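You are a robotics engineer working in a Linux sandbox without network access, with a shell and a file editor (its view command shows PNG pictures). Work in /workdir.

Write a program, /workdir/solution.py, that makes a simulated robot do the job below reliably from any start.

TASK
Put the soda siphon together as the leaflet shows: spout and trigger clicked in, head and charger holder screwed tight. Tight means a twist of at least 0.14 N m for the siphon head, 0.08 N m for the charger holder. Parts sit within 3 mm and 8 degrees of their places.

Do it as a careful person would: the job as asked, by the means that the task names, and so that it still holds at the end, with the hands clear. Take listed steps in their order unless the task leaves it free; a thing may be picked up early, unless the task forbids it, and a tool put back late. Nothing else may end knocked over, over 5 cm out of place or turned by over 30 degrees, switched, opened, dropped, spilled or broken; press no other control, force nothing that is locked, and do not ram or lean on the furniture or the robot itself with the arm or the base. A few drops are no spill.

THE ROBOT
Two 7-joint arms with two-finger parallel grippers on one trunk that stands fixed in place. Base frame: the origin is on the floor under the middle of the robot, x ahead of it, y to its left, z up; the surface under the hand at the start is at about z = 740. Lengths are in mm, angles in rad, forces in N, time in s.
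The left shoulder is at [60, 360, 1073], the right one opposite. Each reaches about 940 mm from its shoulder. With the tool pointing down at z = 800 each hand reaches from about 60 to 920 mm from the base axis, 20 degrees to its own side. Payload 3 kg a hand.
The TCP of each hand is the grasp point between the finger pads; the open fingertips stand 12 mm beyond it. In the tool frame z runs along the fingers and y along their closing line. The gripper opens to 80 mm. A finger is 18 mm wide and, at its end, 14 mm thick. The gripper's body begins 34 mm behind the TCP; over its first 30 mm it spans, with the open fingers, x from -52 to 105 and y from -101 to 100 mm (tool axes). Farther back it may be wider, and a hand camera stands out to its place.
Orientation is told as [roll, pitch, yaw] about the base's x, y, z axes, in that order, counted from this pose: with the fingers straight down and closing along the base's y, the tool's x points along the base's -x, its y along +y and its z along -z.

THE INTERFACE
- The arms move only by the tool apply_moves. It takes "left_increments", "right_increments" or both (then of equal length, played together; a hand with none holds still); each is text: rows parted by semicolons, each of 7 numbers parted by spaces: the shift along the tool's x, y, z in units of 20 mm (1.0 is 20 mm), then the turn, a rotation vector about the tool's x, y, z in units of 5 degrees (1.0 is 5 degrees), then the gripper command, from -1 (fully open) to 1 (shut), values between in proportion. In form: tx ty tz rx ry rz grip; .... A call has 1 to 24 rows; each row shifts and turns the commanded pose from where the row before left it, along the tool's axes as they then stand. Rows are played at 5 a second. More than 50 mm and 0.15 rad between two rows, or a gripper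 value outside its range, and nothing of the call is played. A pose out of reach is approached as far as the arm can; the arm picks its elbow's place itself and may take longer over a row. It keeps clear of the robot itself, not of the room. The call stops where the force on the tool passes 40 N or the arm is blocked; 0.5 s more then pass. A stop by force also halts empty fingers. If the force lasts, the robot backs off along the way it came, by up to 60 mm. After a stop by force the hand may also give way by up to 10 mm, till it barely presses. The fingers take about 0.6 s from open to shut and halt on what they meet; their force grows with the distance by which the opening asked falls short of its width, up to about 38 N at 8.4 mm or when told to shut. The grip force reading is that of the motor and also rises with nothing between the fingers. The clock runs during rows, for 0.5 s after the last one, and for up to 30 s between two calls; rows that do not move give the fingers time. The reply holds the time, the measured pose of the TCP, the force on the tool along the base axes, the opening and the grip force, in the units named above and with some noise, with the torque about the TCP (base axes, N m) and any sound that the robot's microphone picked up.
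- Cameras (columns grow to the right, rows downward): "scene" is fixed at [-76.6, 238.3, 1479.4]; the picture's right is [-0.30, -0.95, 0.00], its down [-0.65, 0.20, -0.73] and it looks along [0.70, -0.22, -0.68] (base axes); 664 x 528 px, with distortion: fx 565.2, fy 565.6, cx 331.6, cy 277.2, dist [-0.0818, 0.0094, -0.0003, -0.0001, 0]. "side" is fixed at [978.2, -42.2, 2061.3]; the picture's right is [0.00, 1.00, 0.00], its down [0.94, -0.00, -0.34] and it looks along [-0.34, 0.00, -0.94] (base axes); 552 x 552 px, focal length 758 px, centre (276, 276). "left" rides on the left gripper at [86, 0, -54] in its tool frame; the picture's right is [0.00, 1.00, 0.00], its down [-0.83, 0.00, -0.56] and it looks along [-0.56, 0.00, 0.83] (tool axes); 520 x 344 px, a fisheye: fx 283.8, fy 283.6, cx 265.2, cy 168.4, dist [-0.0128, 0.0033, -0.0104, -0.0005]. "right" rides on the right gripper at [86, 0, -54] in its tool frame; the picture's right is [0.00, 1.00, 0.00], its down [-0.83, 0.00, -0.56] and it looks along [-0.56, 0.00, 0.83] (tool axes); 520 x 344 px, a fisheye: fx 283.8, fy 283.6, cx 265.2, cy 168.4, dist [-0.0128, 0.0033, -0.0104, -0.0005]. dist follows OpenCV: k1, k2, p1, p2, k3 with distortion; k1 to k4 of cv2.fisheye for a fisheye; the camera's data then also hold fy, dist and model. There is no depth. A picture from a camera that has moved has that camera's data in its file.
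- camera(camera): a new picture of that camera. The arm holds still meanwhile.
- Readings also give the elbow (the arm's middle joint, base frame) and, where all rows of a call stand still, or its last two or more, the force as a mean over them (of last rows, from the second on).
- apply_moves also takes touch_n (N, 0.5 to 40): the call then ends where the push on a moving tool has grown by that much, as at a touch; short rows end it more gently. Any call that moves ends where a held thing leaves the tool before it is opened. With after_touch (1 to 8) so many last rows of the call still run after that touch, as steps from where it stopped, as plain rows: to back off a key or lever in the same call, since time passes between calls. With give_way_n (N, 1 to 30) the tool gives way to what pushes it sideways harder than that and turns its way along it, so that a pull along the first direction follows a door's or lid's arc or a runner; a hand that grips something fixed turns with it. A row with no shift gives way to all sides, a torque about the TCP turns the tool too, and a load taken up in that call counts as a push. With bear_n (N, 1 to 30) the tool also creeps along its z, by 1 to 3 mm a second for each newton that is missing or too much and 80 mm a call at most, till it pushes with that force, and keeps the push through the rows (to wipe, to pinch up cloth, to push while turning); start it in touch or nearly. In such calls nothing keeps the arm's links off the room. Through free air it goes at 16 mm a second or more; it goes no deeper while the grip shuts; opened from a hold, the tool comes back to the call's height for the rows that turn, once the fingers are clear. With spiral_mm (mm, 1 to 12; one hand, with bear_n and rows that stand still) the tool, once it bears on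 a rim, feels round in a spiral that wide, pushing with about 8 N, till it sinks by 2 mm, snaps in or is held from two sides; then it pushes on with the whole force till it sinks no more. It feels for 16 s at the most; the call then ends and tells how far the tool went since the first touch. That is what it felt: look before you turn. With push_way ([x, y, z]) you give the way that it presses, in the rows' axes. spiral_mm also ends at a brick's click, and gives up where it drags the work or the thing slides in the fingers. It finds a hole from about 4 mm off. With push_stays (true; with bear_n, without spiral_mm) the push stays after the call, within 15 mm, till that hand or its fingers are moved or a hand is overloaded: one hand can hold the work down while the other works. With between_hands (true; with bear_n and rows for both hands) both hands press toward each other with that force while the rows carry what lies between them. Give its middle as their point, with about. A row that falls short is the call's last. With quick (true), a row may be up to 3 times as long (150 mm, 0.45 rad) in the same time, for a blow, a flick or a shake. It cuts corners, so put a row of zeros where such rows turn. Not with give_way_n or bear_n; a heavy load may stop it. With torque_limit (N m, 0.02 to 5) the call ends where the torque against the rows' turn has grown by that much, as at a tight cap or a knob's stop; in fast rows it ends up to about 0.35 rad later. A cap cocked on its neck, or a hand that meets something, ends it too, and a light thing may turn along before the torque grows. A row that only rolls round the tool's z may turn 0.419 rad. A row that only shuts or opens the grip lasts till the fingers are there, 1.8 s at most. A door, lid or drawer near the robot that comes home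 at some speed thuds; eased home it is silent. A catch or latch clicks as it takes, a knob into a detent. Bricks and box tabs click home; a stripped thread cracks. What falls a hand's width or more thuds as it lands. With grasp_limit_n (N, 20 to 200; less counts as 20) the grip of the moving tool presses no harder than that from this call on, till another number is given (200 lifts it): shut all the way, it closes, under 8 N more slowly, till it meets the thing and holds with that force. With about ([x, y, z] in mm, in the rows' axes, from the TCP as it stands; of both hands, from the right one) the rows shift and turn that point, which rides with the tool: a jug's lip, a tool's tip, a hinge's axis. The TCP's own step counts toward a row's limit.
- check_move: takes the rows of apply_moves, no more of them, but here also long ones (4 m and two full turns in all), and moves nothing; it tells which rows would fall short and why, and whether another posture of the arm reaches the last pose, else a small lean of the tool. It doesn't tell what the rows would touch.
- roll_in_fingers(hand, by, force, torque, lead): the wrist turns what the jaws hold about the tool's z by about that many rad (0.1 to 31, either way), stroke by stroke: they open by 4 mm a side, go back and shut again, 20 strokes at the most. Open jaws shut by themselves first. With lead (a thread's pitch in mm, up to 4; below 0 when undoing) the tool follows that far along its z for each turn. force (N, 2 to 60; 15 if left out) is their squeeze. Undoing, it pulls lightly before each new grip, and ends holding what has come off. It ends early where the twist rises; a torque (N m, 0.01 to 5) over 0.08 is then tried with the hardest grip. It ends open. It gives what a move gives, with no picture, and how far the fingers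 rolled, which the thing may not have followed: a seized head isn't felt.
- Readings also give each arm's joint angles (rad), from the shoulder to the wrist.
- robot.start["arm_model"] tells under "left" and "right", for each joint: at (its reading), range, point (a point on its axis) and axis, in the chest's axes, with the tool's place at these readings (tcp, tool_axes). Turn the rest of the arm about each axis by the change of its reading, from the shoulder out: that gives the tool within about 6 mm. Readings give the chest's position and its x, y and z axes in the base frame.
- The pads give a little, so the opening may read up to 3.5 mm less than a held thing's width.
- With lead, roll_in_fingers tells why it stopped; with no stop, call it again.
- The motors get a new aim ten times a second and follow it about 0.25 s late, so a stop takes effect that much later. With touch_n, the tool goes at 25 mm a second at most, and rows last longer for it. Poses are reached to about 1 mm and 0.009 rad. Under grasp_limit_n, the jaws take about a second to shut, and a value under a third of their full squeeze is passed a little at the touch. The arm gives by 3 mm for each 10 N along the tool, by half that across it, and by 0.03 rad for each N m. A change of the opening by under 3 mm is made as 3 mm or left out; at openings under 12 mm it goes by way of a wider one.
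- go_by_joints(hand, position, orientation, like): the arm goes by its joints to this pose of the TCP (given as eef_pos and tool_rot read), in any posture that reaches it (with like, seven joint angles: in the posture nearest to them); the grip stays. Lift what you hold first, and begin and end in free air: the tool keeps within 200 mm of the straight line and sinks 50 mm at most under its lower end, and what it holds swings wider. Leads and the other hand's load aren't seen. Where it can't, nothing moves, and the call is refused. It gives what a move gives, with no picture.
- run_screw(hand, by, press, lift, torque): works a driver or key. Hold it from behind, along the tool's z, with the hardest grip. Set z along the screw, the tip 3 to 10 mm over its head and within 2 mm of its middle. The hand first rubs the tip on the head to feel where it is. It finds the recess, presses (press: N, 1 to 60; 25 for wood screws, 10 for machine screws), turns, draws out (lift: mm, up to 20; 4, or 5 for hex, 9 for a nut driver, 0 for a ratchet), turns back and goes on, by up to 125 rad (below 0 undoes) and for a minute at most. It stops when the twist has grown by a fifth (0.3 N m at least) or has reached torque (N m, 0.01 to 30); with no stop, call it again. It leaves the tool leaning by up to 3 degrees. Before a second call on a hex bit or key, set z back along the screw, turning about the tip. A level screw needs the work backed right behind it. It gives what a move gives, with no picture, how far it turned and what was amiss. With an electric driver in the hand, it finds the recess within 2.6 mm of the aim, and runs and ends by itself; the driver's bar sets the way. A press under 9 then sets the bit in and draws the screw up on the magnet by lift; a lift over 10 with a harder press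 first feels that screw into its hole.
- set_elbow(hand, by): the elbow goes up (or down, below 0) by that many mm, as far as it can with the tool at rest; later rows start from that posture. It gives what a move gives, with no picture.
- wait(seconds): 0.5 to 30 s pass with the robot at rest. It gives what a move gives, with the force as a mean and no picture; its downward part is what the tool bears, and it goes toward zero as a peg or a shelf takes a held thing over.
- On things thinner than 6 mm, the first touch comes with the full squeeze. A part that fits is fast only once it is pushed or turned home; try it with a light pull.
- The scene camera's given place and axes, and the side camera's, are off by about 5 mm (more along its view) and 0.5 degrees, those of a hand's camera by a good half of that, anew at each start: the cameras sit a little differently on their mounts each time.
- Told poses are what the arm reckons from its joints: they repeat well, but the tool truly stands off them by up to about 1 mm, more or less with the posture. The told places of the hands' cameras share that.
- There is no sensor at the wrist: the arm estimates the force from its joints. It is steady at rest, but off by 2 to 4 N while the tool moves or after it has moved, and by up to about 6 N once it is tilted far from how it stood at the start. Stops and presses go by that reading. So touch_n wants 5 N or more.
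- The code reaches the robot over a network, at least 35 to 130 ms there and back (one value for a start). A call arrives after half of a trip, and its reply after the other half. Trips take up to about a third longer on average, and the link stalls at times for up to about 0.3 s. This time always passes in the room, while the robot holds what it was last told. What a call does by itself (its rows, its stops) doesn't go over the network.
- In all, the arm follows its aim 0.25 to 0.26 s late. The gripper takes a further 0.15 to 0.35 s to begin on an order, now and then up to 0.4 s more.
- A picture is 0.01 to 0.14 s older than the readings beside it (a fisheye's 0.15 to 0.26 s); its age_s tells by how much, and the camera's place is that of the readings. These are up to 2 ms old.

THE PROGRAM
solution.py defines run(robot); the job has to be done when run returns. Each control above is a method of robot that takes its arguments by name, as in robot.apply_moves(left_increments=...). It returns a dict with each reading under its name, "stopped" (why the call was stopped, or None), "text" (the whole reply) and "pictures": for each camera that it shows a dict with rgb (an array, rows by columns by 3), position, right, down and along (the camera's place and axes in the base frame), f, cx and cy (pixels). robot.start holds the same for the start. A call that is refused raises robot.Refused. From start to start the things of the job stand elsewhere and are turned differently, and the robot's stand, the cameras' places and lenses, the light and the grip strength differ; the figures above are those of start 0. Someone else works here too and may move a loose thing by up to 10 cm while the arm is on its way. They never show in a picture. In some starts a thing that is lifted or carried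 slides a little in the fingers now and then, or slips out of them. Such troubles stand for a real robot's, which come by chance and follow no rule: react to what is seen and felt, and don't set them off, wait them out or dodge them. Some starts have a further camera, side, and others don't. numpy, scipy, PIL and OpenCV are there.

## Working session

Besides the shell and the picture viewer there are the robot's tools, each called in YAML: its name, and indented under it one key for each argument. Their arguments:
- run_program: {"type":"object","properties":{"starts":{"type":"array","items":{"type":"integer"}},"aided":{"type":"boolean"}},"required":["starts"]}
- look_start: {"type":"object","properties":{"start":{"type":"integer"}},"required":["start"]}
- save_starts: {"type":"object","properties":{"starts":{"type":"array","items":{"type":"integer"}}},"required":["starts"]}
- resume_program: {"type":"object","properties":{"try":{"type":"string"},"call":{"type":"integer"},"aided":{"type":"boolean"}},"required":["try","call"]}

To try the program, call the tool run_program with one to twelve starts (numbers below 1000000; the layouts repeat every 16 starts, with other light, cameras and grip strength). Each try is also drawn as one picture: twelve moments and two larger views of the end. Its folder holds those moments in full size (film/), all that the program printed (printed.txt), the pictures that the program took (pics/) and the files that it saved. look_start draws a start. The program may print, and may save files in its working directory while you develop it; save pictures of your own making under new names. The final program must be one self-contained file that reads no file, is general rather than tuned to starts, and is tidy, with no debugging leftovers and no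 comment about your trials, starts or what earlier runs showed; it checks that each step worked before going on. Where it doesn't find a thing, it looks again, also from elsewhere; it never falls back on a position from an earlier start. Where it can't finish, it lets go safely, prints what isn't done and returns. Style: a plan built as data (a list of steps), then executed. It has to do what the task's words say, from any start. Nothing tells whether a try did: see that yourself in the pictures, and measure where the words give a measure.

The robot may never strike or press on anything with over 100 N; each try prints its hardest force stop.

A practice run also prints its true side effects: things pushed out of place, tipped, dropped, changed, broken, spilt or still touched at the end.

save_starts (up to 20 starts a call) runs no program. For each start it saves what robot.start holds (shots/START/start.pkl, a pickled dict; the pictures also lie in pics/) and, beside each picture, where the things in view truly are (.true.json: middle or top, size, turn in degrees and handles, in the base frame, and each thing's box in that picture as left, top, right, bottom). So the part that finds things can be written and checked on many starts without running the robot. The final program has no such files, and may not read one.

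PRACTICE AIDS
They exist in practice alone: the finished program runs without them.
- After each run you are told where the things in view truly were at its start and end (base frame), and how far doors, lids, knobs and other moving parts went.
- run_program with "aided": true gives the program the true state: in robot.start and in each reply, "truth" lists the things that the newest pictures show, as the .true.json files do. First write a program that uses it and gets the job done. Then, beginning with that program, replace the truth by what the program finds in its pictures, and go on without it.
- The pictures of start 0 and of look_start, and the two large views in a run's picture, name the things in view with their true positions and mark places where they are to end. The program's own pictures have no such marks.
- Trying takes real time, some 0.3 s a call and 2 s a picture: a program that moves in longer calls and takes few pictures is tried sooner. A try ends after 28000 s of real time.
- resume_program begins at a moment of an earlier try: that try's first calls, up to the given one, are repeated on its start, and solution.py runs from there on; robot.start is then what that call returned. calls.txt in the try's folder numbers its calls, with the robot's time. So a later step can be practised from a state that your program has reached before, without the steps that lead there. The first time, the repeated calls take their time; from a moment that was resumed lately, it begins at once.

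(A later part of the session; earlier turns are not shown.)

View /workdir/runs/021_start26/film.png

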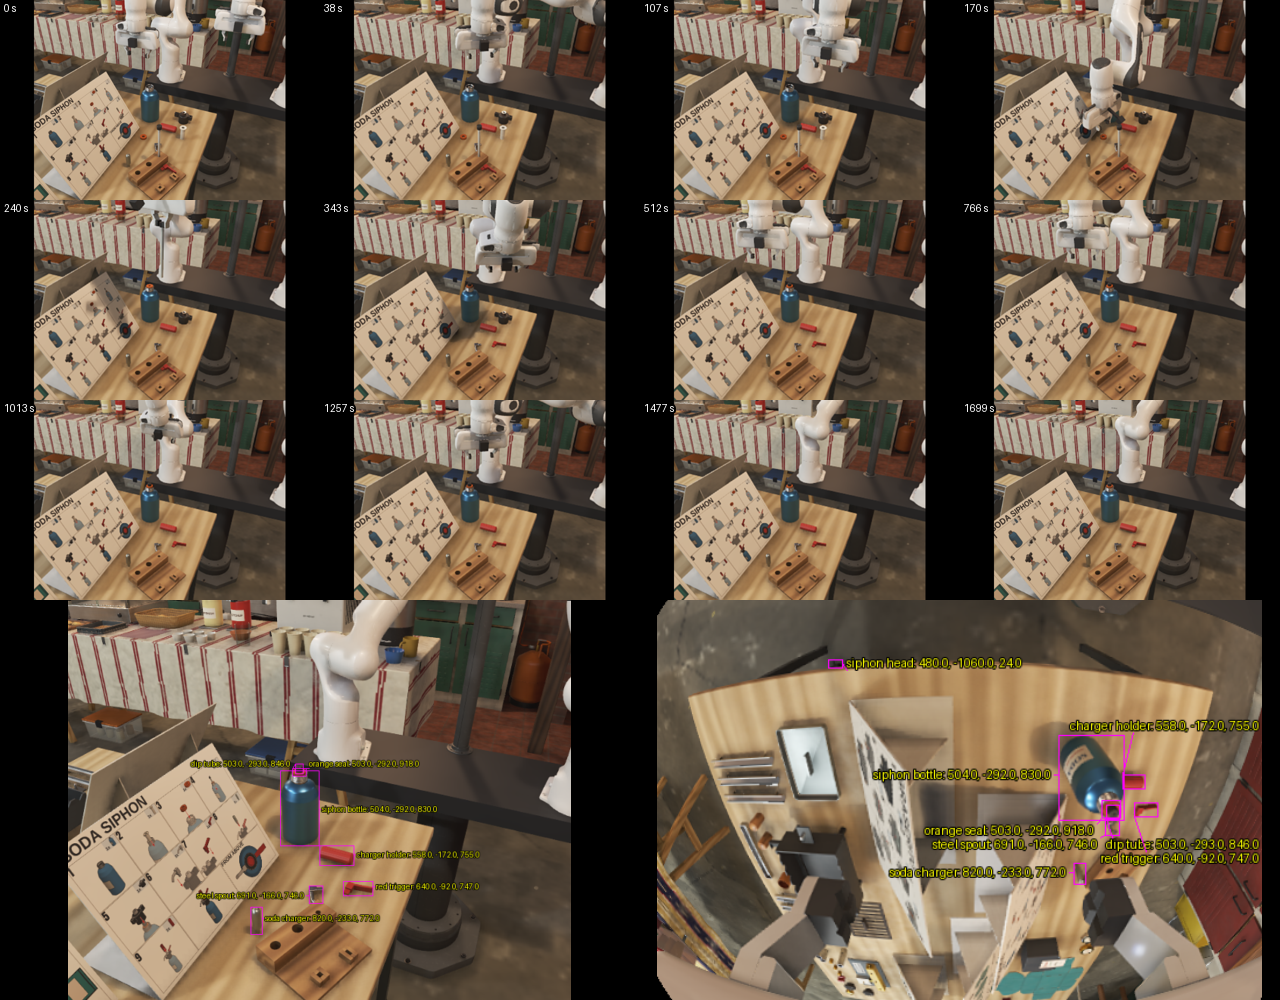

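```bash
cd /workdir && wc -l src/*.py && cat src/b_things.py src/c_arm.py
```

```text
   156 src/a_geometry.py
   119 src/b_shapes.py
   160 src/b_things.py
   144 src/c_arm.py
    98 src/d_body.py
   233 src/e_vision.py
   134 src/f_finder.py
   285 src/g_pilot.py
   195 src/h_scout.py
   353 src/i_porter.py
   272 src/j_fitter.py
    52 src/z_plan.py
  2201 total


# ---------------------------------------------------------------- the things of the job
# Each shape has z up as it sits in the finished siphon; spout and trigger point along their y.

NECK_TOP = 180.0
WING_TOP = 42.0
BOSS_TOP = 56.0
TENON = 12.0
PLATE_TOP = 8.0
LEAFLET_LENGTH = 310.0
SOCKETS = {"spout": shift(0, 33, WING_TOP), "trigger": shift(0, -35, WING_TOP) @ turn(Z, 180)}
TUBE_HOLE = shift(55, 45, PLATE_TOP)
SPOUT_PIPE = shift(0, 7, 11) @ turn(X, -90)
SPOUT_END = SPOUT_PIPE @ shift(z=24.5) @ turn(X, -47)
LEVER = shift(0, 7, 13.3) @ turn(X, 15)
DOME = [(8.9 * np.cos(a), 56.3 + 8.7 * np.sin(a)) for a in np.radians([0, 18, 36, 54, 72])]

SHAPES = {
    "bottle": Shape(3).turned([(0, 0), (44.7, 0), (44.7, 125.4), (38, 144), (29.1, 154.8), (19.6, 164.2),
                               (19.6, NECK_TOP), (15.7, NECK_TOP), (15.7, 171)]).hollowed(15.7, 9),
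    "block": (Shape(4).block((-80, -70, 0), (80, 70, PLATE_TOP)).block((-80, 20, PLATE_TOP), (80, 70, 40))
              .block((-46, -56, PLATE_TOP), (-24, -34, 22)).block((25, -58, PLATE_TOP), (45, -32, 22))
              .ring(10.5, 40, shift(0, 45)).ring(9.4, 40, shift(-55, 45))),
    "sleeve": Shape(1.5).turned([(0, 0), (9.9, 0), (9.9, 60), (15, 60), (15, 63), (6.3, 63), (6.3, 50)]),
    "seal": Shape(1.5).turned([(0, 0), (14.9, 0), (14.9, 9), (5.8, 9), (5.8, 0)]),
    "tube": Shape(2).turned([(0, 0), (4.5, 0), (4.5, 168.5), (8.9, 168.5), (8.9, 182), (0, 182)]),
    "head": (Shape(1.5).turned([(0, 0), (24.4, 0), (24.9, 40), (10.7, 42.5), (10.7, BOSS_TOP), (6.4, BOSS_TOP),
                                (4.7, 54)])
             .block((-8.2, 24.5, 22.4), (8.2, 41.2, WING_TOP)).slot(SOCKETS["spout"][:3, 3], (8.7, 8.7))
             .block((-6.7, -45.2, 22.4), (6.7, -24.5, WING_TOP)).slot(SOCKETS["trigger"][:3, 3], (5.6, 12.7))),
    "spout": (Shape(1.2).block((-6.6, -6.6, 0), (6.6, 6.6, 16.6)).block((-3.8, -3.8, -11.8), (3.8, 3.8, 0))
              .turned([(3.5, 0), (3.5, 24.5)], SPOUT_PIPE).turned([(3.5, 0), (3.5, 16), (0, 16)], SPOUT_END)),
    "trigger": (Shape(1.2).block((-6.5, -7.3, 0), (6.5, 7.3, 16.9)).block((-2.4, -5.8, -TENON), (2.4, 5.8, 0))
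                .block((-7.2, 0, -2.3), (7.2, 39.1, 2.3), LEVER)),
    "charger": Shape(1.5).turned([(0, 0), (4.2, 0), (4.2, 10.2), (8.9, 20.2)] + DOME + [(0, 65)]),
    "holder": Shape(2).turned([(11.3, 10), (11.3, 0), (14.8, 0), (14.8, 70.3), (11.3, 75), (0, 75)]),
}

ROUND = ("bottle", "sleeve", "seal", "tube", "charger", "holder")

# Turns that leave a thing looking much the same.
TWINS = {"head": [turn(Z, 180)], "holder": [shift(z=75) @ turn(Y, 180) @ turn(Z, 180)]}

# Which way is up, in a thing's own axes: as it is laid out, and as it may lie after a fall.
USUAL_RESTS = dict.fromkeys(SHAPES, [Z]) | {
    "spout": [(side, -0.085, 0) for side in (-1, 1)],
    "trigger": [(side, -0.015, 0.075) for side in (-1, 1)],
    "tube": [(1, 0, 0.026)],
    "holder": [X],
}
FALLEN_RESTS = dict.fromkeys(SHAPES, []) | {
    "sleeve": [(1, 0, 0.085), -Z],
    "head": [-Z] + [(x * a, y * b, z) for x, y, z in ((0.92, 0.39, 0), (0.7, 0.255, -0.664))
                    for a in (-1, 1) for b in (-1, 1)],
    "spout": [(0, -0.362, -0.932), Y],
    "trigger": [(0, 0.167, -0.986), (0, -0.643, 0.766)],
    "charger": [X],
    "holder": [Z, -Z],
}

# The ranges of View.looks on each thing.
ANY = (-9, 9)
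RED = [(0.56, 9), (-9, 0.32), ANY, ANY]
STEEL = [(-0.1, 0.27), ANY, (-0.8, 9), (0.48, 9)]
PAINTS = {
    "bottle": [(-9, -0.12), ANY, ANY, ANY],
    "block": [(0.26, 0.55), (0.25, 0.6), ANY, ANY],
    "sleeve": [(-0.1, 0.14), (-9, 0.2), (0, 9), ANY],
    "seal": [(0.5, 9), (0.36, 9), ANY, ANY],
    "tube": [(-0.1, 0.2), (-9, 0.28), ANY, (0.4, 9)],
    "head": [(-0.1, 0.2), (-9, 0.2), (-9, -0.6), ANY],
    "spout": STEEL, "trigger": RED, "charger": STEEL, "holder": RED,
}
PAINT_BLUR = (0.16, 0.16, 0.4, 0.5)


@dataclass
class Joint:
    """How a part sits on the thing that takes it. Heights count from where it ends."""
    host: str
    home: np.ndarray
    clear: float  # the height at which its lower end is level with the siphon's top
    rim: float  # the height at which its lower end meets the narrow way in
    loose: float  # the greatest height at which it may be let go
    rest: float = 0.0  # the height at which it stops until it is pushed or turned home
    press: float = 0.0  # a fingertip's push, in N, that helps it home
    pitch: float = 0.0


JOINTS = {
    "sleeve": Joint("bottle", shift(z=111), 69, 60, 25, press=6),
    "seal": Joint("bottle", shift(z=174), 6, 6, 7, press=10),
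    "tube": Joint("bottle", shift(z=14.5), 168.5, 168.5, 25, press=6),
    "head": Joint("bottle", shift(z=165), 32, 15, 7, rest=6, pitch=2),
    "spout": Joint("head", SOCKETS["spout"], TENON, TENON, 3, rest=2.2, press=26),
    "trigger": Joint("head", SOCKETS["trigger"], TENON, TENON, 3, rest=2.2, press=26),
    "charger": Joint("head", shift(z=46), 10, 10, 2),
    "holder": Joint("head", shift(z=44), 67, 12, 6, rest=4.5, pitch=1.5),
}


@dataclass
class Pinch:
    """A place at which a part can be taken."""
    point: tuple
    line: np.ndarray  # the closing line; on a round part it may be turned about the axis
    width: float
    pads: list  # where the point may lie on the pads, as the tool's x and z
    lean: float = -1.0  # how far the hand may lean for putting the part in with this pinch


CLEARANCE = 13.0  # how much wider than a part the fingers open
CORNERS = [(-4, 8), (4, 8)]
EDGES = [(side * x, z) for x, z in ((5.5, 7), (5.5, 8.5), (6.5, 10)) for side in (-1, 1)]
PINCHES = {
    "sleeve": [Pinch((0, 0, 61.5), Y, 30, [(0, 7)], 60),
               Pinch((0, 0, 40), Y, 19.8, [(0, 7)] + CORNERS), Pinch((0, 0, 10), Y, 19.8, [(0, 4)])],
    "seal": [Pinch((0, 0, 6.5), Y, 29.8, [(0, 9.5), (-4, 9.5), (4, 9.5), (-1, 12), (1, 12)], 0)],
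    "tube": [Pinch((0, 0, 175), Y, 17.8, [(0, 6)] + CORNERS, 60)],
    "head": [Pinch((0, 0, 28), X, 49.8, [(0, 2), (0, 7)], 45),
             Pinch((0, 35, 32), X, 16.4, [(0, 7)]), Pinch((0, -37, 32), X, 13.4, [(0, 7)]),
             Pinch((0, 21, 21), Z, 42, [(0, 7)]), Pinch((0, -21, 21), Z, 42, [(0, 7)])],
    "spout": [Pinch((0, 0, 9), X, 13.4, [(0, 6), (0, 9)], 45),
              Pinch((0, 0, -6), Y, 7.6, EDGES), Pinch((0, 0, -6), X, 7.6, [(0, 7)]),
              Pinch((0, -1, 2.4), Z, 28.4, [(0, 7)] + EDGES)],
    "trigger": [Pinch((0, -4, 9), X, 13.6, [(0, 6), (0, 9)], 45),
                Pinch((0, 0, -6), Y, 11.6, EDGES), Pinch((0, 0, -6), X, 4.8, [(0, 7)]),
                Pinch((0, -2, 2.4), Z, 28.9, [(0, 7)] + EDGES)],
    "charger": [Pinch((0, 0, 48), Y, 17.8, [(0, 4), (0, 8)] + CORNERS, 60)],
    "holder": [Pinch((0, 0, 58), Y, 29.6, [(0, 4), (0, 8)], 60), Pinch((0, 0, 14), Y, 29.6, [(0, 4)])],
}
GENTLE = {"sleeve": 20, "seal": 20, "tube": 20}


@dataclass(frozen=True)
class Grip:
    """A pose of the tool in a part's frame. Grips of one kind differ by a turn about a round part's axis."""
    pose: np.ndarray
    width: float
    kind: int = -1
    cost: float = 0.0
    final: bool = False  # the part can be put in with it
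    firm: bool = True  # the part stays as it lay when the fingers shut

    @property
    def span(self):
        return self.width + CLEARANCE


@dataclass
class Load:
    """A part in a hand."""
    name: str
    grip: Grip

    @property
    def seat(self):
        """The part's pose in the tool's frame."""
        return inverse(self.grip.pose)


# ---------------------------------------------------------------- the arms' shape and reach

FINGERTIP = 12.0
WRIST_BACK, WRIST_ASIDE = 207.0, 88.0
EASY_STRETCH, FULL_STRETCH = 700.0, 718.0
HAND_BODY = [box((-22, -103, -116), (22, 103, -35)), box((-53, -19, -92), (-20, 19, -50)),
             box((68, -17, -90), (108, 17, -50)), box((20, -12, -108), (75, 12, -70)),
             cylinder(34, -120, -92)]
HAND_BALLS = np.vstack([solid.balls(11) for solid in HAND_BODY])
FINGER = [box((-9, 0, -9), (9, 14, FINGERTIP)), box((-10, 6, -22), (10, 21, -9)), box((-11, 12, -37), (11, 27, -20))]
FINGER_BALLS = np.vstack([solid.balls(radius) for solid, radius in zip(FINGER, (2.5, 4, 5))])


def finger_solids(opening):
    return [solid.moved(turn(Z, side) @ shift(y=opening / 2)) for side in (0, 180) for solid in FINGER]


def finger_balls(opening):
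    one = FINGER_BALLS + [0, opening / 2, 0, 0]
    return np.vstack([one, one * [1, -1, 1, 1]])


def carry_balls(frames, balls):
    """Balls riding on each of several frames."""
    frames = np.asarray(frames)
    centres = balls[:, :3] @ frames[:, :3, :3].transpose(0, 2, 1) + frames[:, None, :3, 3]
    return np.concatenate([centres, np.broadcast_to(balls[:, 3:], centres.shape[:2] + (1,))], -1)


class Arm:
    """Kinematics of one arm, for many postures at once."""

    def __init__(self, model, chest):
        self.at = np.array(model["at"])
        self.low, self.high = np.array(model["range"]).T
        self.points = carry(chest, model["point"])
        self.axes = unit(np.array(model["axis"]) @ chest[:3, :3].T)
        tool_axes = np.array(model["tool_axes"]).T
        self.tool = chest @ pose(model["tcp"], axes_zy(tool_axes[:, 2], tool_axes[:, 1]))
        self.shoulder = self.points[0]
        self.cross = np.array([np.cross(axis, np.eye(3)).T for axis in self.axes])
        self.link_balls = self.shape()
        self.foot = cylinder(140, -400, 140, pose(self.shoulder))

    def shape(self):
        """Balls round the links, by the joint that carries them."""
        def rod(a, b, radius):
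            count = int(norm(b - a) // 45) + 2
            return np.column_stack([np.linspace(a, b, count), np.full(count, radius)])

        point, axis = self.points, self.axes
        forearm = axis[4] * np.sign(np.dot(axis[4], point[4] - point[3]))
        wrist, back = point[4], -self.tool[:3, 2]
        flange = self.tool[:3, 3] + 160 * back
        outward = np.sign(self.shoulder[1])
        bulge = wrist - 80 * outward * axis[5] * np.sign(axis[5, 1])
        return {2: np.vstack([rod((point[1] + point[2]) / 2, point[2], 68),
                              rod(point[3] - 55 * axis[3], point[3] + 55 * axis[3], 64)]),
                4: np.vstack([rod(wrist - 384 * forearm, wrist - 200 * forearm, 60),
                              rod(wrist - 200 * forearm, bulge - 90 * forearm, 50), rod(bulge - 90 * forearm, bulge, 50)]),
                5: np.vstack([rod(wrist, flange + 47 * back, 56), rod(flange, flange + 90 * back, 48)]),
                6: np.r_[carry(self.tool, (0, 58 * outward, -140)), 32][None]}

    def chain(self, joints):
        """How each link has moved from the model's posture."""
        moved, links = np.tile(np.eye(4), (len(joints), 1, 1)), []
        for angle, cross, point in zip((joints - self.at).T, self.cross, self.points):
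            step = np.tile(np.eye(4), (len(joints), 1, 1))
            step[:, :3, :3] += np.sin(angle)[:, None, None] * cross + (1 - np.cos(angle))[:, None, None] * (cross @ cross)
            step[:, :3, 3] = point - step[:, :3, :3] @ point
            moved = moved @ step
            links.append(moved)
        return links

    def tools(self, joints):
        return self.chain(np.atleast_2d(joints))[-1] @ self.tool

    def balls(self, joints):
        links = self.chain(np.atleast_2d(joints))
        return np.concatenate([carry_balls(links[j], balls) for j, balls in self.link_balls.items()], 1)

    def margin(self, joints):
        """How far the postures are from the joints' ends and from a stretched elbow, in rad."""
        room = np.minimum(joints - self.low, self.high - joints)
        room[..., 3] = np.minimum(room[..., 3], joints[..., 3] - 0.52)
        return room.min(-1)

    def stretch(self, tools):
        """About how far the wrist is from the shoulder at each pose of the tool."""
        way = tools[:, :3, 3] - WRIST_BACK * tools[:, :3, 2] - self.shoulder
        along = np.sum(way * tools[:, :3, 2], 1)
        return np.hypot(along, norm(way - along[:, None] * tools[:, :3, 2]) - WRIST_ASIDE)

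    def within_reach(self, tools):
        """The poses, drawn level toward the shoulder as far as need be."""
        tools = np.array(tools)
        for _ in range(4):
            back = unit((self.shoulder - tools[:, :3, 3]) * [1, 1, 0])
            tools[:, :3, 3] += back * np.maximum(self.stretch(tools) - EASY_STRETCH, 0)[:, None]
        return tools

    def roll_room(self, joints):
        """How many degrees the tool can roll back and on."""
        rooms = np.degrees([joints[6] - self.low[6], self.high[6] - joints[6]]) - 12
        return rooms if np.dot(self.axes[6], self.tool[:3, 2]) > 0 else rooms[::-1]

    def elbow_up(self, targets):
        """A rough posture for each target, with the elbow up."""
        joints = np.tile([0.0, 0.3, 0.0, 1.6, 0.0, 1.3, 0.0], (len(targets), 1))
        way = targets[:, :3, 3] - WRIST_BACK * targets[:, :3, 2] - self.shoulder
        joints[:, 0] = np.arctan2(way[:, 1], way[:, 0]) * np.sign(self.axes[0, 2])
        links = self.chain(joints)
        have = links[6] @ self.tool
        roll = np.arctan2(np.sum(targets[:, :3, 0] * have[:, :3, 1], -1), np.sum(targets[:, :3, 0] * have[:, :3, 0], -1))
        middle = (self.low[6] + self.high[6]) / 2
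        roll *= np.sign(np.dot(self.axes[6], self.tool[:3, 2]))
        joints[:, 6] = (roll - middle + np.pi) % (2 * np.pi) - np.pi + middle
        return np.clip(joints, self.low + 0.05, self.high - 0.05)

    def solve(self, targets, seeds=None, rounds=40):
        """Postures for the targets, and which of them are reached."""
        targets = np.asarray(targets)
        joints = self.elbow_up(targets) if seeds is None else np.array(np.broadcast_to(seeds, (len(targets), 7)))
        low, high = self.low + 0.03, self.high - 0.03
        low[3] = 0.5
        for index in range(rounds + 1):
            links = np.stack(self.chain(joints), 1)
            have = links[:, 6] @ self.tool
            spin = Rotation.from_matrix(targets[:, :3, :3] @ have[:, :3, :3].transpose(0, 2, 1)).as_rotvec()
            error = np.hstack([(targets[:, :3, 3] - have[:, :3, 3]) / 300, spin])
            if index == rounds or (index > 5 and np.abs(error).max() < 1e-4):
                break
            axes = np.einsum("njab,jb->nja", links[:, :, :3, :3], self.axes)
            points = np.einsum("njab,jb->nja", links[:, :, :3, :3], self.points) + links[:, :, :3, 3]
            jacobian = np.concatenate([np.cross(axes, have[:, None, :3, 3] - points) / 300, axes], 2)
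            solver = jacobian @ np.linalg.inv(jacobian.transpose(0, 2, 1) @ jacobian + 2e-3 * np.eye(6))
            wish = np.maximum(low + 0.3 - joints, 0) - np.maximum(joints - high + 0.3, 0)
            wish[:, 2] -= 0.3 * joints[:, 2]
            wish *= seeds is None and index < rounds - 12
            step = wish + np.einsum("njk,nk->nj", solver, error - np.einsum("njk,nj->nk", jacobian, wish))
            joints = np.clip(joints + step / np.maximum(1, np.abs(step).max(1, keepdims=True) / 0.35), low, high)
        return joints, (norm(error[:, :3]) < 1 / 300) & (norm(error[:, 3:]) < 0.005)
```

```bash
cd /workdir && cat src/j_fitter.py src/z_plan.py
```

```text
# ---------------------------------------------------------------- putting parts in, and screwing them tight

FEELERS = [np.zeros(3)] * 2 + [0.9 * heading(way) for way in (0, 180, 90, 270)]
SNAP_PUSHES = (8, 12, 16, 22, 28)
RUNNING_PUSH, TIGHTENING_PUSH = 15, 29  # the push keeps the bottle from turning along
STOP_TWIST, STOPS_WHEN_TIGHT = 0.25, 3
LAST_DEGREES = 60.0
MOST_OFF, MOST_ASKEW = 2.5, 7.0


def top_grips(name, place, height):
    """Poses of a tool that points down a part's axis."""
    return np.array([place @ shift(z=height) @ turn(Z, spin) @ pose(axes=axes_zy(-Z, X))
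                     for spin in range(0, 360, 20 if name in ROUND else 180)])


@dataclass
class Misfit:
    """How far a part is above its place, how far beside it, and by how many degrees it is askew."""
    above: float
    beside: float
    askew: float

    def within(self, height):
        return self.above < height and self.beside < MOST_OFF and self.askew < MOST_ASKEW

    def __str__(self):
        return f"{self.above:.1f} mm high, {self.beside:.1f} mm aside and {self.askew:.0f} degrees askew"


class Fitter:
    """Joins the parts to the siphon."""

    def __init__(self, porter):
        self.porter, self.scout, self.pilot = porter, porter.scout, porter.pilot
        self.body, self.scene = porter.body, porter.scene
        self.turned = dict.fromkeys(JOINTS, 0.0)

    def survey(self):
        self.scout.survey()

    def make_handy(self, name):
        self.porter.make_handy(name)

    def home_like(self, name, place):
        """A part's place in the siphon, turned as the part is now unless it is keyed."""
        home = self.scene.home(name)
        return home if name in SOCKETS else home @ turn(Z, bearing((inverse(home) @ place)[:3, 0]))

    def misfit(self, name, place):
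        home = self.home_like(name, place)
        off = carry(inverse(home), place[:3, 3])
        return Misfit(off[2], norm(off[:2]), np.degrees(norm(rotation_between(home, place))))

    def align(self, hand, planned):
        """Measures the held part and the siphon; gives the tool's pose for the part's place, and its floor."""
        views, load = self.scout.both_look(hand), self.pilot.loads[hand]
        self.pilot.check_load(hand)
        self.scout.follow_load(hand, views)
        self.scout.follow_siphon(views)
        tool = self.home_like(load.name, self.pilot.held_place(hand)) @ load.grip.pose
        floor = Prospects(self.pilot, load.name).floors(tool[None], load.grip.width)[0]
        if np.isnan(floor) or norm(rotation_between(tool, planned)) > 0.2 or norm((tool - planned)[:2, 3]) > 15:
            raise Trouble(f"the {load.name} or the siphon has shifted")
        return tool, floor

    def push(self, hand, force, rows=4):
        down = self.body.tool(hand)[:3, :3].T @ -Z
        return self.pilot.arrive(hand, self.body.rest(hand, rows, bear_n=force, push_way=down.tolist()))

    def sink(self, hand, target, step):
        """Lowers a held part, with a light push where it catches; tells whether it got down."""
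        for _ in range(2):
            met = self.pilot.feel(hand, [target], step, 5)
            if met and (self.body.tool(hand) - target)[2, 3] > 1.5:
                self.push(hand, 6, 3)
                self.pilot.ease(hand)
            if (self.body.tool(hand) - target)[2, 3] < 1.5:
                return True
        return False

    def lower(self, hand, tool, floor):
        """Takes a held part past the rim in its way, down toward its floor; tells whether it got well in."""
        load = self.pilot.loads[hand]
        rim, tip = JOINTS[load.name].rim, carry(load.seat, SHAPES[load.name].points[:, 2].min() * Z)
        ready = raised(tool, max(rim, floor) + 2.5)
        self.pilot.move(hand, [ready], 3)
        self.pilot.aim(hand, tip, carry(ready, tip))
        if self.sink(hand, raised(tool, max(rim - 5, floor)), 1.5) and rim - 5 > floor:
            self.sink(hand, raised(tool, floor), 4)
        return (self.body.tool(hand) - tool)[2, 3] < np.clip(rim - 3, floor + 1.5, floor + 5)

    def clicked(self):
        return any("snap" in sound for sound in self.body.sounds)

    def snap(self, hand):
        for force in SNAP_PUSHES:
            if self.clicked() or self.push(hand, force):
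                break
        self.pilot.ease(hand)

    def insert(self, name):
        """Fetches a part, lowers it into its place and lets go; tells with which hand."""
        route = self.porter.fetch(name)
        hand, joint = route.hand, JOINTS[name]
        self.pilot.park(OTHER[hand])
        self.pilot.enter(route)
        self.scout.watch(hand, carry(self.scene.home(name), (joint.clear + 0.15 * SHAPES[name].size[2]) * Z), route.poses[1:])
        tool, floor = self.align(hand, route.poses[-1])
        self.pilot.move(hand, [raised(tool, joint.clear + 14), raised(tool, joint.clear + 7)], 6)
        if joint.rim < joint.clear and not self.sink(hand, raised(tool, joint.rim + 7), 4):
            raise Trouble(f"the {name} catches on its way down")
        self.body.sounds.clear()
        for feeler in FEELERS:
            tool, floor = self.align(hand, tool)
            if self.lower(hand, pose(feeler) @ tool, floor):
                if name in SOCKETS:
                    self.snap(hand)
                self.porter.let_go(hand)
                return hand
            self.pilot.move(hand, [raised(tool, joint.rim + 7)], 4)
        raise Trouble(f"the {name} does not go in")

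    def hover(self, tools, balls, solids):
        """Brings a hand over the best of some poses on the siphon."""
        ways = np.stack([raised(tools, 45), tools], 1)
        route = best_route(route for hand in HANDS for route in self.pilot.routes(hand, ways, balls, solids))
        if not route:
            raise Trouble("no hand can get over the siphon")
        self.pilot.park(OTHER[route.hand])
        self.pilot.enter(route)
        return route

    def visit(self, name):
        """Posts one hand's shut fingers over a part in the siphon, and the other hand beside it."""
        place = self.home_like(name, self.scene.places[name])
        top = TENON + 5 if name in SOCKETS else SHAPES[name].size[2]
        route = self.hover(top_grips(name, place, top + FINGERTIP + 14), rider(0), self.scene.solids([name]))
        self.body.jaws(route.hand, 0)
        self.scout.watch(route.hand, carry(place, top * Z), [route.poses[1], raised(route.poses[2], -14)])
        return route

    def press(self, name):
        """Pushes a part home with the fingertips; tells with which hand."""
        route = self.visit(name)
        self.pilot.feel(route.hand, [route.poses[2], raised(route.poses[2], -16)], 3, 5)
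        self.push(route.hand, JOINTS[name].press, 6)
        self.pilot.move(route.hand, [route.poses[1]], 10)
        return route.hand

    def inspect(self, name, hand, height):
        """Measures a part that should sit in the siphon, at some height over its place."""
        views = self.scout.both_look(hand)
        self.scout.follow_siphon(views)
        place = raised(self.home_like(name, self.scene.places[name]), height)
        found = self.scout.measure(name, place, views)
        if found.score < FOUND:
            self.scene.lose(name, raised(place, self.scene.table - place[2, 3]))
            raise Trouble(f"the {name} is not to be seen in its place")
        self.scene.lose(name, found.place)
        self.scout.sightings[name] = []
        return self.misfit(name, found.place)

    def lies_at_home(self, name):
        return name in self.scene.places and norm((self.scene.places[name] - self.scene.home(name))[:3, 3]) < 30

    def put_in(self, name):
        self.scout.need("bottle")
        joint, unsure = JOINTS[name], not self.scene.knows(name) and not self.pilot.holder()
        if unsure and not self.lies_at_home(name):
            self.scout.need(name)
        hand = self.visit(name).hand if unsure and self.lies_at_home(name) else self.insert(name)
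        height = joint.rest if joint.pitch else 0
        for presses in range(3):
            misfit = self.inspect(name, hand, height)
            fast = name not in SOCKETS or self.clicked() or presses == 2
            if misfit.within(height + MOST_OFF) and fast:
                self.scene.join(name, raised(self.home_like(name, self.scene.places[name]), height))
                return
            if not joint.press or misfit.beside > 6 or presses == 2:
                break
            hand = self.press(name)
        if name not in SOCKETS or not self.clicked():
            self.scene.away.discard(name)
        raise Trouble(f"the {name} sits {misfit}")

    def twist(self, hand, name, degrees, step, push):
        """Turns a gripped part on; tells whether the twist grew."""
        before = self.body.tool(hand)
        stopped = self.body.roll(hand, degrees, step, bear_n=push, torque_limit=STOP_TWIST)
        turned = np.degrees(rotation_between(before, self.body.tool(hand))[2])
        self.turned[name] += turned
        self.scene.places[name] = self.scene.places[name] @ turn(Z, -turned) @ shift(z=-JOINTS[name].pitch * turned / 360)
        if stopped and "torque" not in stopped:
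            raise Trouble(f"the {hand} hand was stopped: {stopped}")
        return bool(stopped)

    def stroke(self, hand, name):
        """Turns a gripped part as far as the wrist goes; tells whether it has come tight."""
        joint, stops = JOINTS[name], 0
        while (room := self.body.arms[hand].roll_room(self.body.joints(hand))[1] - 20) > 10:
            to_go = 360 * joint.rest / joint.pitch - self.turned[name]
            if stops:
                stiff = self.twist(hand, name, 20, 2, TIGHTENING_PUSH)
            elif to_go > LAST_DEGREES + 10:
                stiff = self.twist(hand, name, min(room, to_go - LAST_DEGREES, 165), 22.5, RUNNING_PUSH)
            else:
                stiff = self.twist(hand, name, min(room, 90), 4, TIGHTENING_PUSH)
            stops = stops + 1 if stiff else stops if to_go < 20 else 0
            if stops == STOPS_WHEN_TIGHT:
                return True
        return False

    def screw(self, name):
        self.scout.need("bottle")
        joint, pinch = JOINTS[name], PINCHES[name][0]
        grip, height = Grip(np.eye(4), pinch.width), pinch.point[2] + 2
        swept = carry_balls([turn(Z, spin) for spin in range(0, 360, 30)], HAND_BALLS).reshape(-1, 4)
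        hand = self.hover(top_grips(name, self.scene.places[name], height),
                          np.vstack([swept, finger_balls(grip.span + 3)]), self.scene.solids([name])).hand
        self.body.jaws(hand, grip.span + 3)
        tight = False
        while not tight:
            if self.turned[name] > 360 * (joint.rest / joint.pitch + 1):
                raise Trouble(f"the {name} does not come tight")
            self.scout.follow_siphon([self.body.look(hand)])
            room = self.body.arms[hand].roll_room(self.body.joints(hand))[0]
            tools = top_grips(name, self.scene.places[name], height)
            backs = [bearing((inverse(tool) @ self.body.tool(hand))[:3, 0]) % 360 for tool in tools]
            self.body.roll(hand, -max(back - 360 * (back > room) for back in backs))
            self.porter.reach_to(hand, min(tools, key=lambda tool: norm(rotation_between(tool, self.body.tool(hand)))))
            try:
                if not self.porter.shut(hand, name, grip):
                    raise Trouble(f"the {hand} hand missed the {name}")
                tight = self.stroke(hand, name)
            finally:
                self.pilot.ease(hand)
                self.body.jaws(hand, grip.span + 3)
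                self.pilot.back_off(hand, 45)
        self.scout.watch(hand, self.scene.places[name][:3, 3] + 15 * Z, [self.body.tool(hand)])
        views = self.scout.both_look(hand)
        self.scout.follow_siphon(views)
        misfit = self.misfit(name, self.scout.measure(name, self.scene.places[name], views).place)
        if not misfit.within(MOST_OFF):
            raise Trouble(f"the {name} is stiff but sits {misfit}")
        self.scene.places[name] = self.home_like(name, self.scene.places[name])

    def start_afresh(self):
        self.pilot.goals, self.pilot.mishaps = {}, []
        self.body.sounds.clear()

    def withdraw(self):
        """Takes both hands up into free air, a watching one first."""
        for hand in sorted(HANDS, key=lambda hand: hand not in self.pilot.exits):
            self.pilot.rise(hand)

    def recover(self, new_grip):
        """Gets the hands out of where something went wrong, and makes them shun what they were after."""
        self.pilot.mishaps += self.pilot.goals.items()
        self.pilot.goals = {}
        self.withdraw()
        if new_grip and (hand := self.pilot.holder()):
            self.porter.set_down(hand)

    def clear_away(self):
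        self.withdraw()
        if hand := self.pilot.holder():
            self.porter.set_down(hand)
        for hand in HANDS:
            self.pilot.park(hand)


# ---------------------------------------------------------------- the plan

ATTEMPTS = 12


@dataclass(frozen=True)
class Step:
    text: str
    action: object
    parts: tuple = ()


PLAN = [
    Step("find the parts", Fitter.survey),
    Step("put the sleeve into the bottle's neck", Fitter.put_in, ("sleeve",)),
    Step("put the seal into the neck", Fitter.put_in, ("seal",)),
    Step("put the dip tube through the seal", Fitter.put_in, ("tube",)),
    *(Step(f"have the {name} within easy reach", Fitter.make_handy, (name,))
      for name in ("spout", "trigger", "charger", "holder")),
    Step("set the head on the neck", Fitter.put_in, ("head",)),
    Step("screw the head tight", Fitter.screw, ("head",)),
    Step("click the spout in", Fitter.put_in, ("spout",)),
    Step("click the trigger in", Fitter.put_in, ("trigger",)),
    Step("stand the charger in the head", Fitter.put_in, ("charger",)),
    Step("set the holder over the charger", Fitter.put_in, ("holder",)),
    Step("screw the holder tight", Fitter.screw, ("holder",)),
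]
LAST_STEP = Step("take the hands clear", Fitter.clear_away)


def carry_out(step, fitter):
    """Tries a step until it has worked, now and then from a new grip; tells whether it has."""
    fitter.start_afresh()
    for attempt in range(ATTEMPTS):
        try:
            if attempt:
                fitter.recover(new_grip=attempt % 3 == 0)
            step.action(fitter, *step.parts)
            return True
        except Trouble as trouble:
            print(f"Trying to {step.text}: {trouble}")
    return False


def run(robot):
    fitter = Fitter(Porter(Scout(Pilot(Body(robot), Scene()))))
    undone = list(itertools.dropwhile(lambda step: carry_out(step, fitter), PLAN))
    if not carry_out(LAST_STEP, fitter):
        undone.append(LAST_STEP)
    print("Not done: " + "; ".join(step.text for step in undone) if undone else "The siphon is put together.")
```

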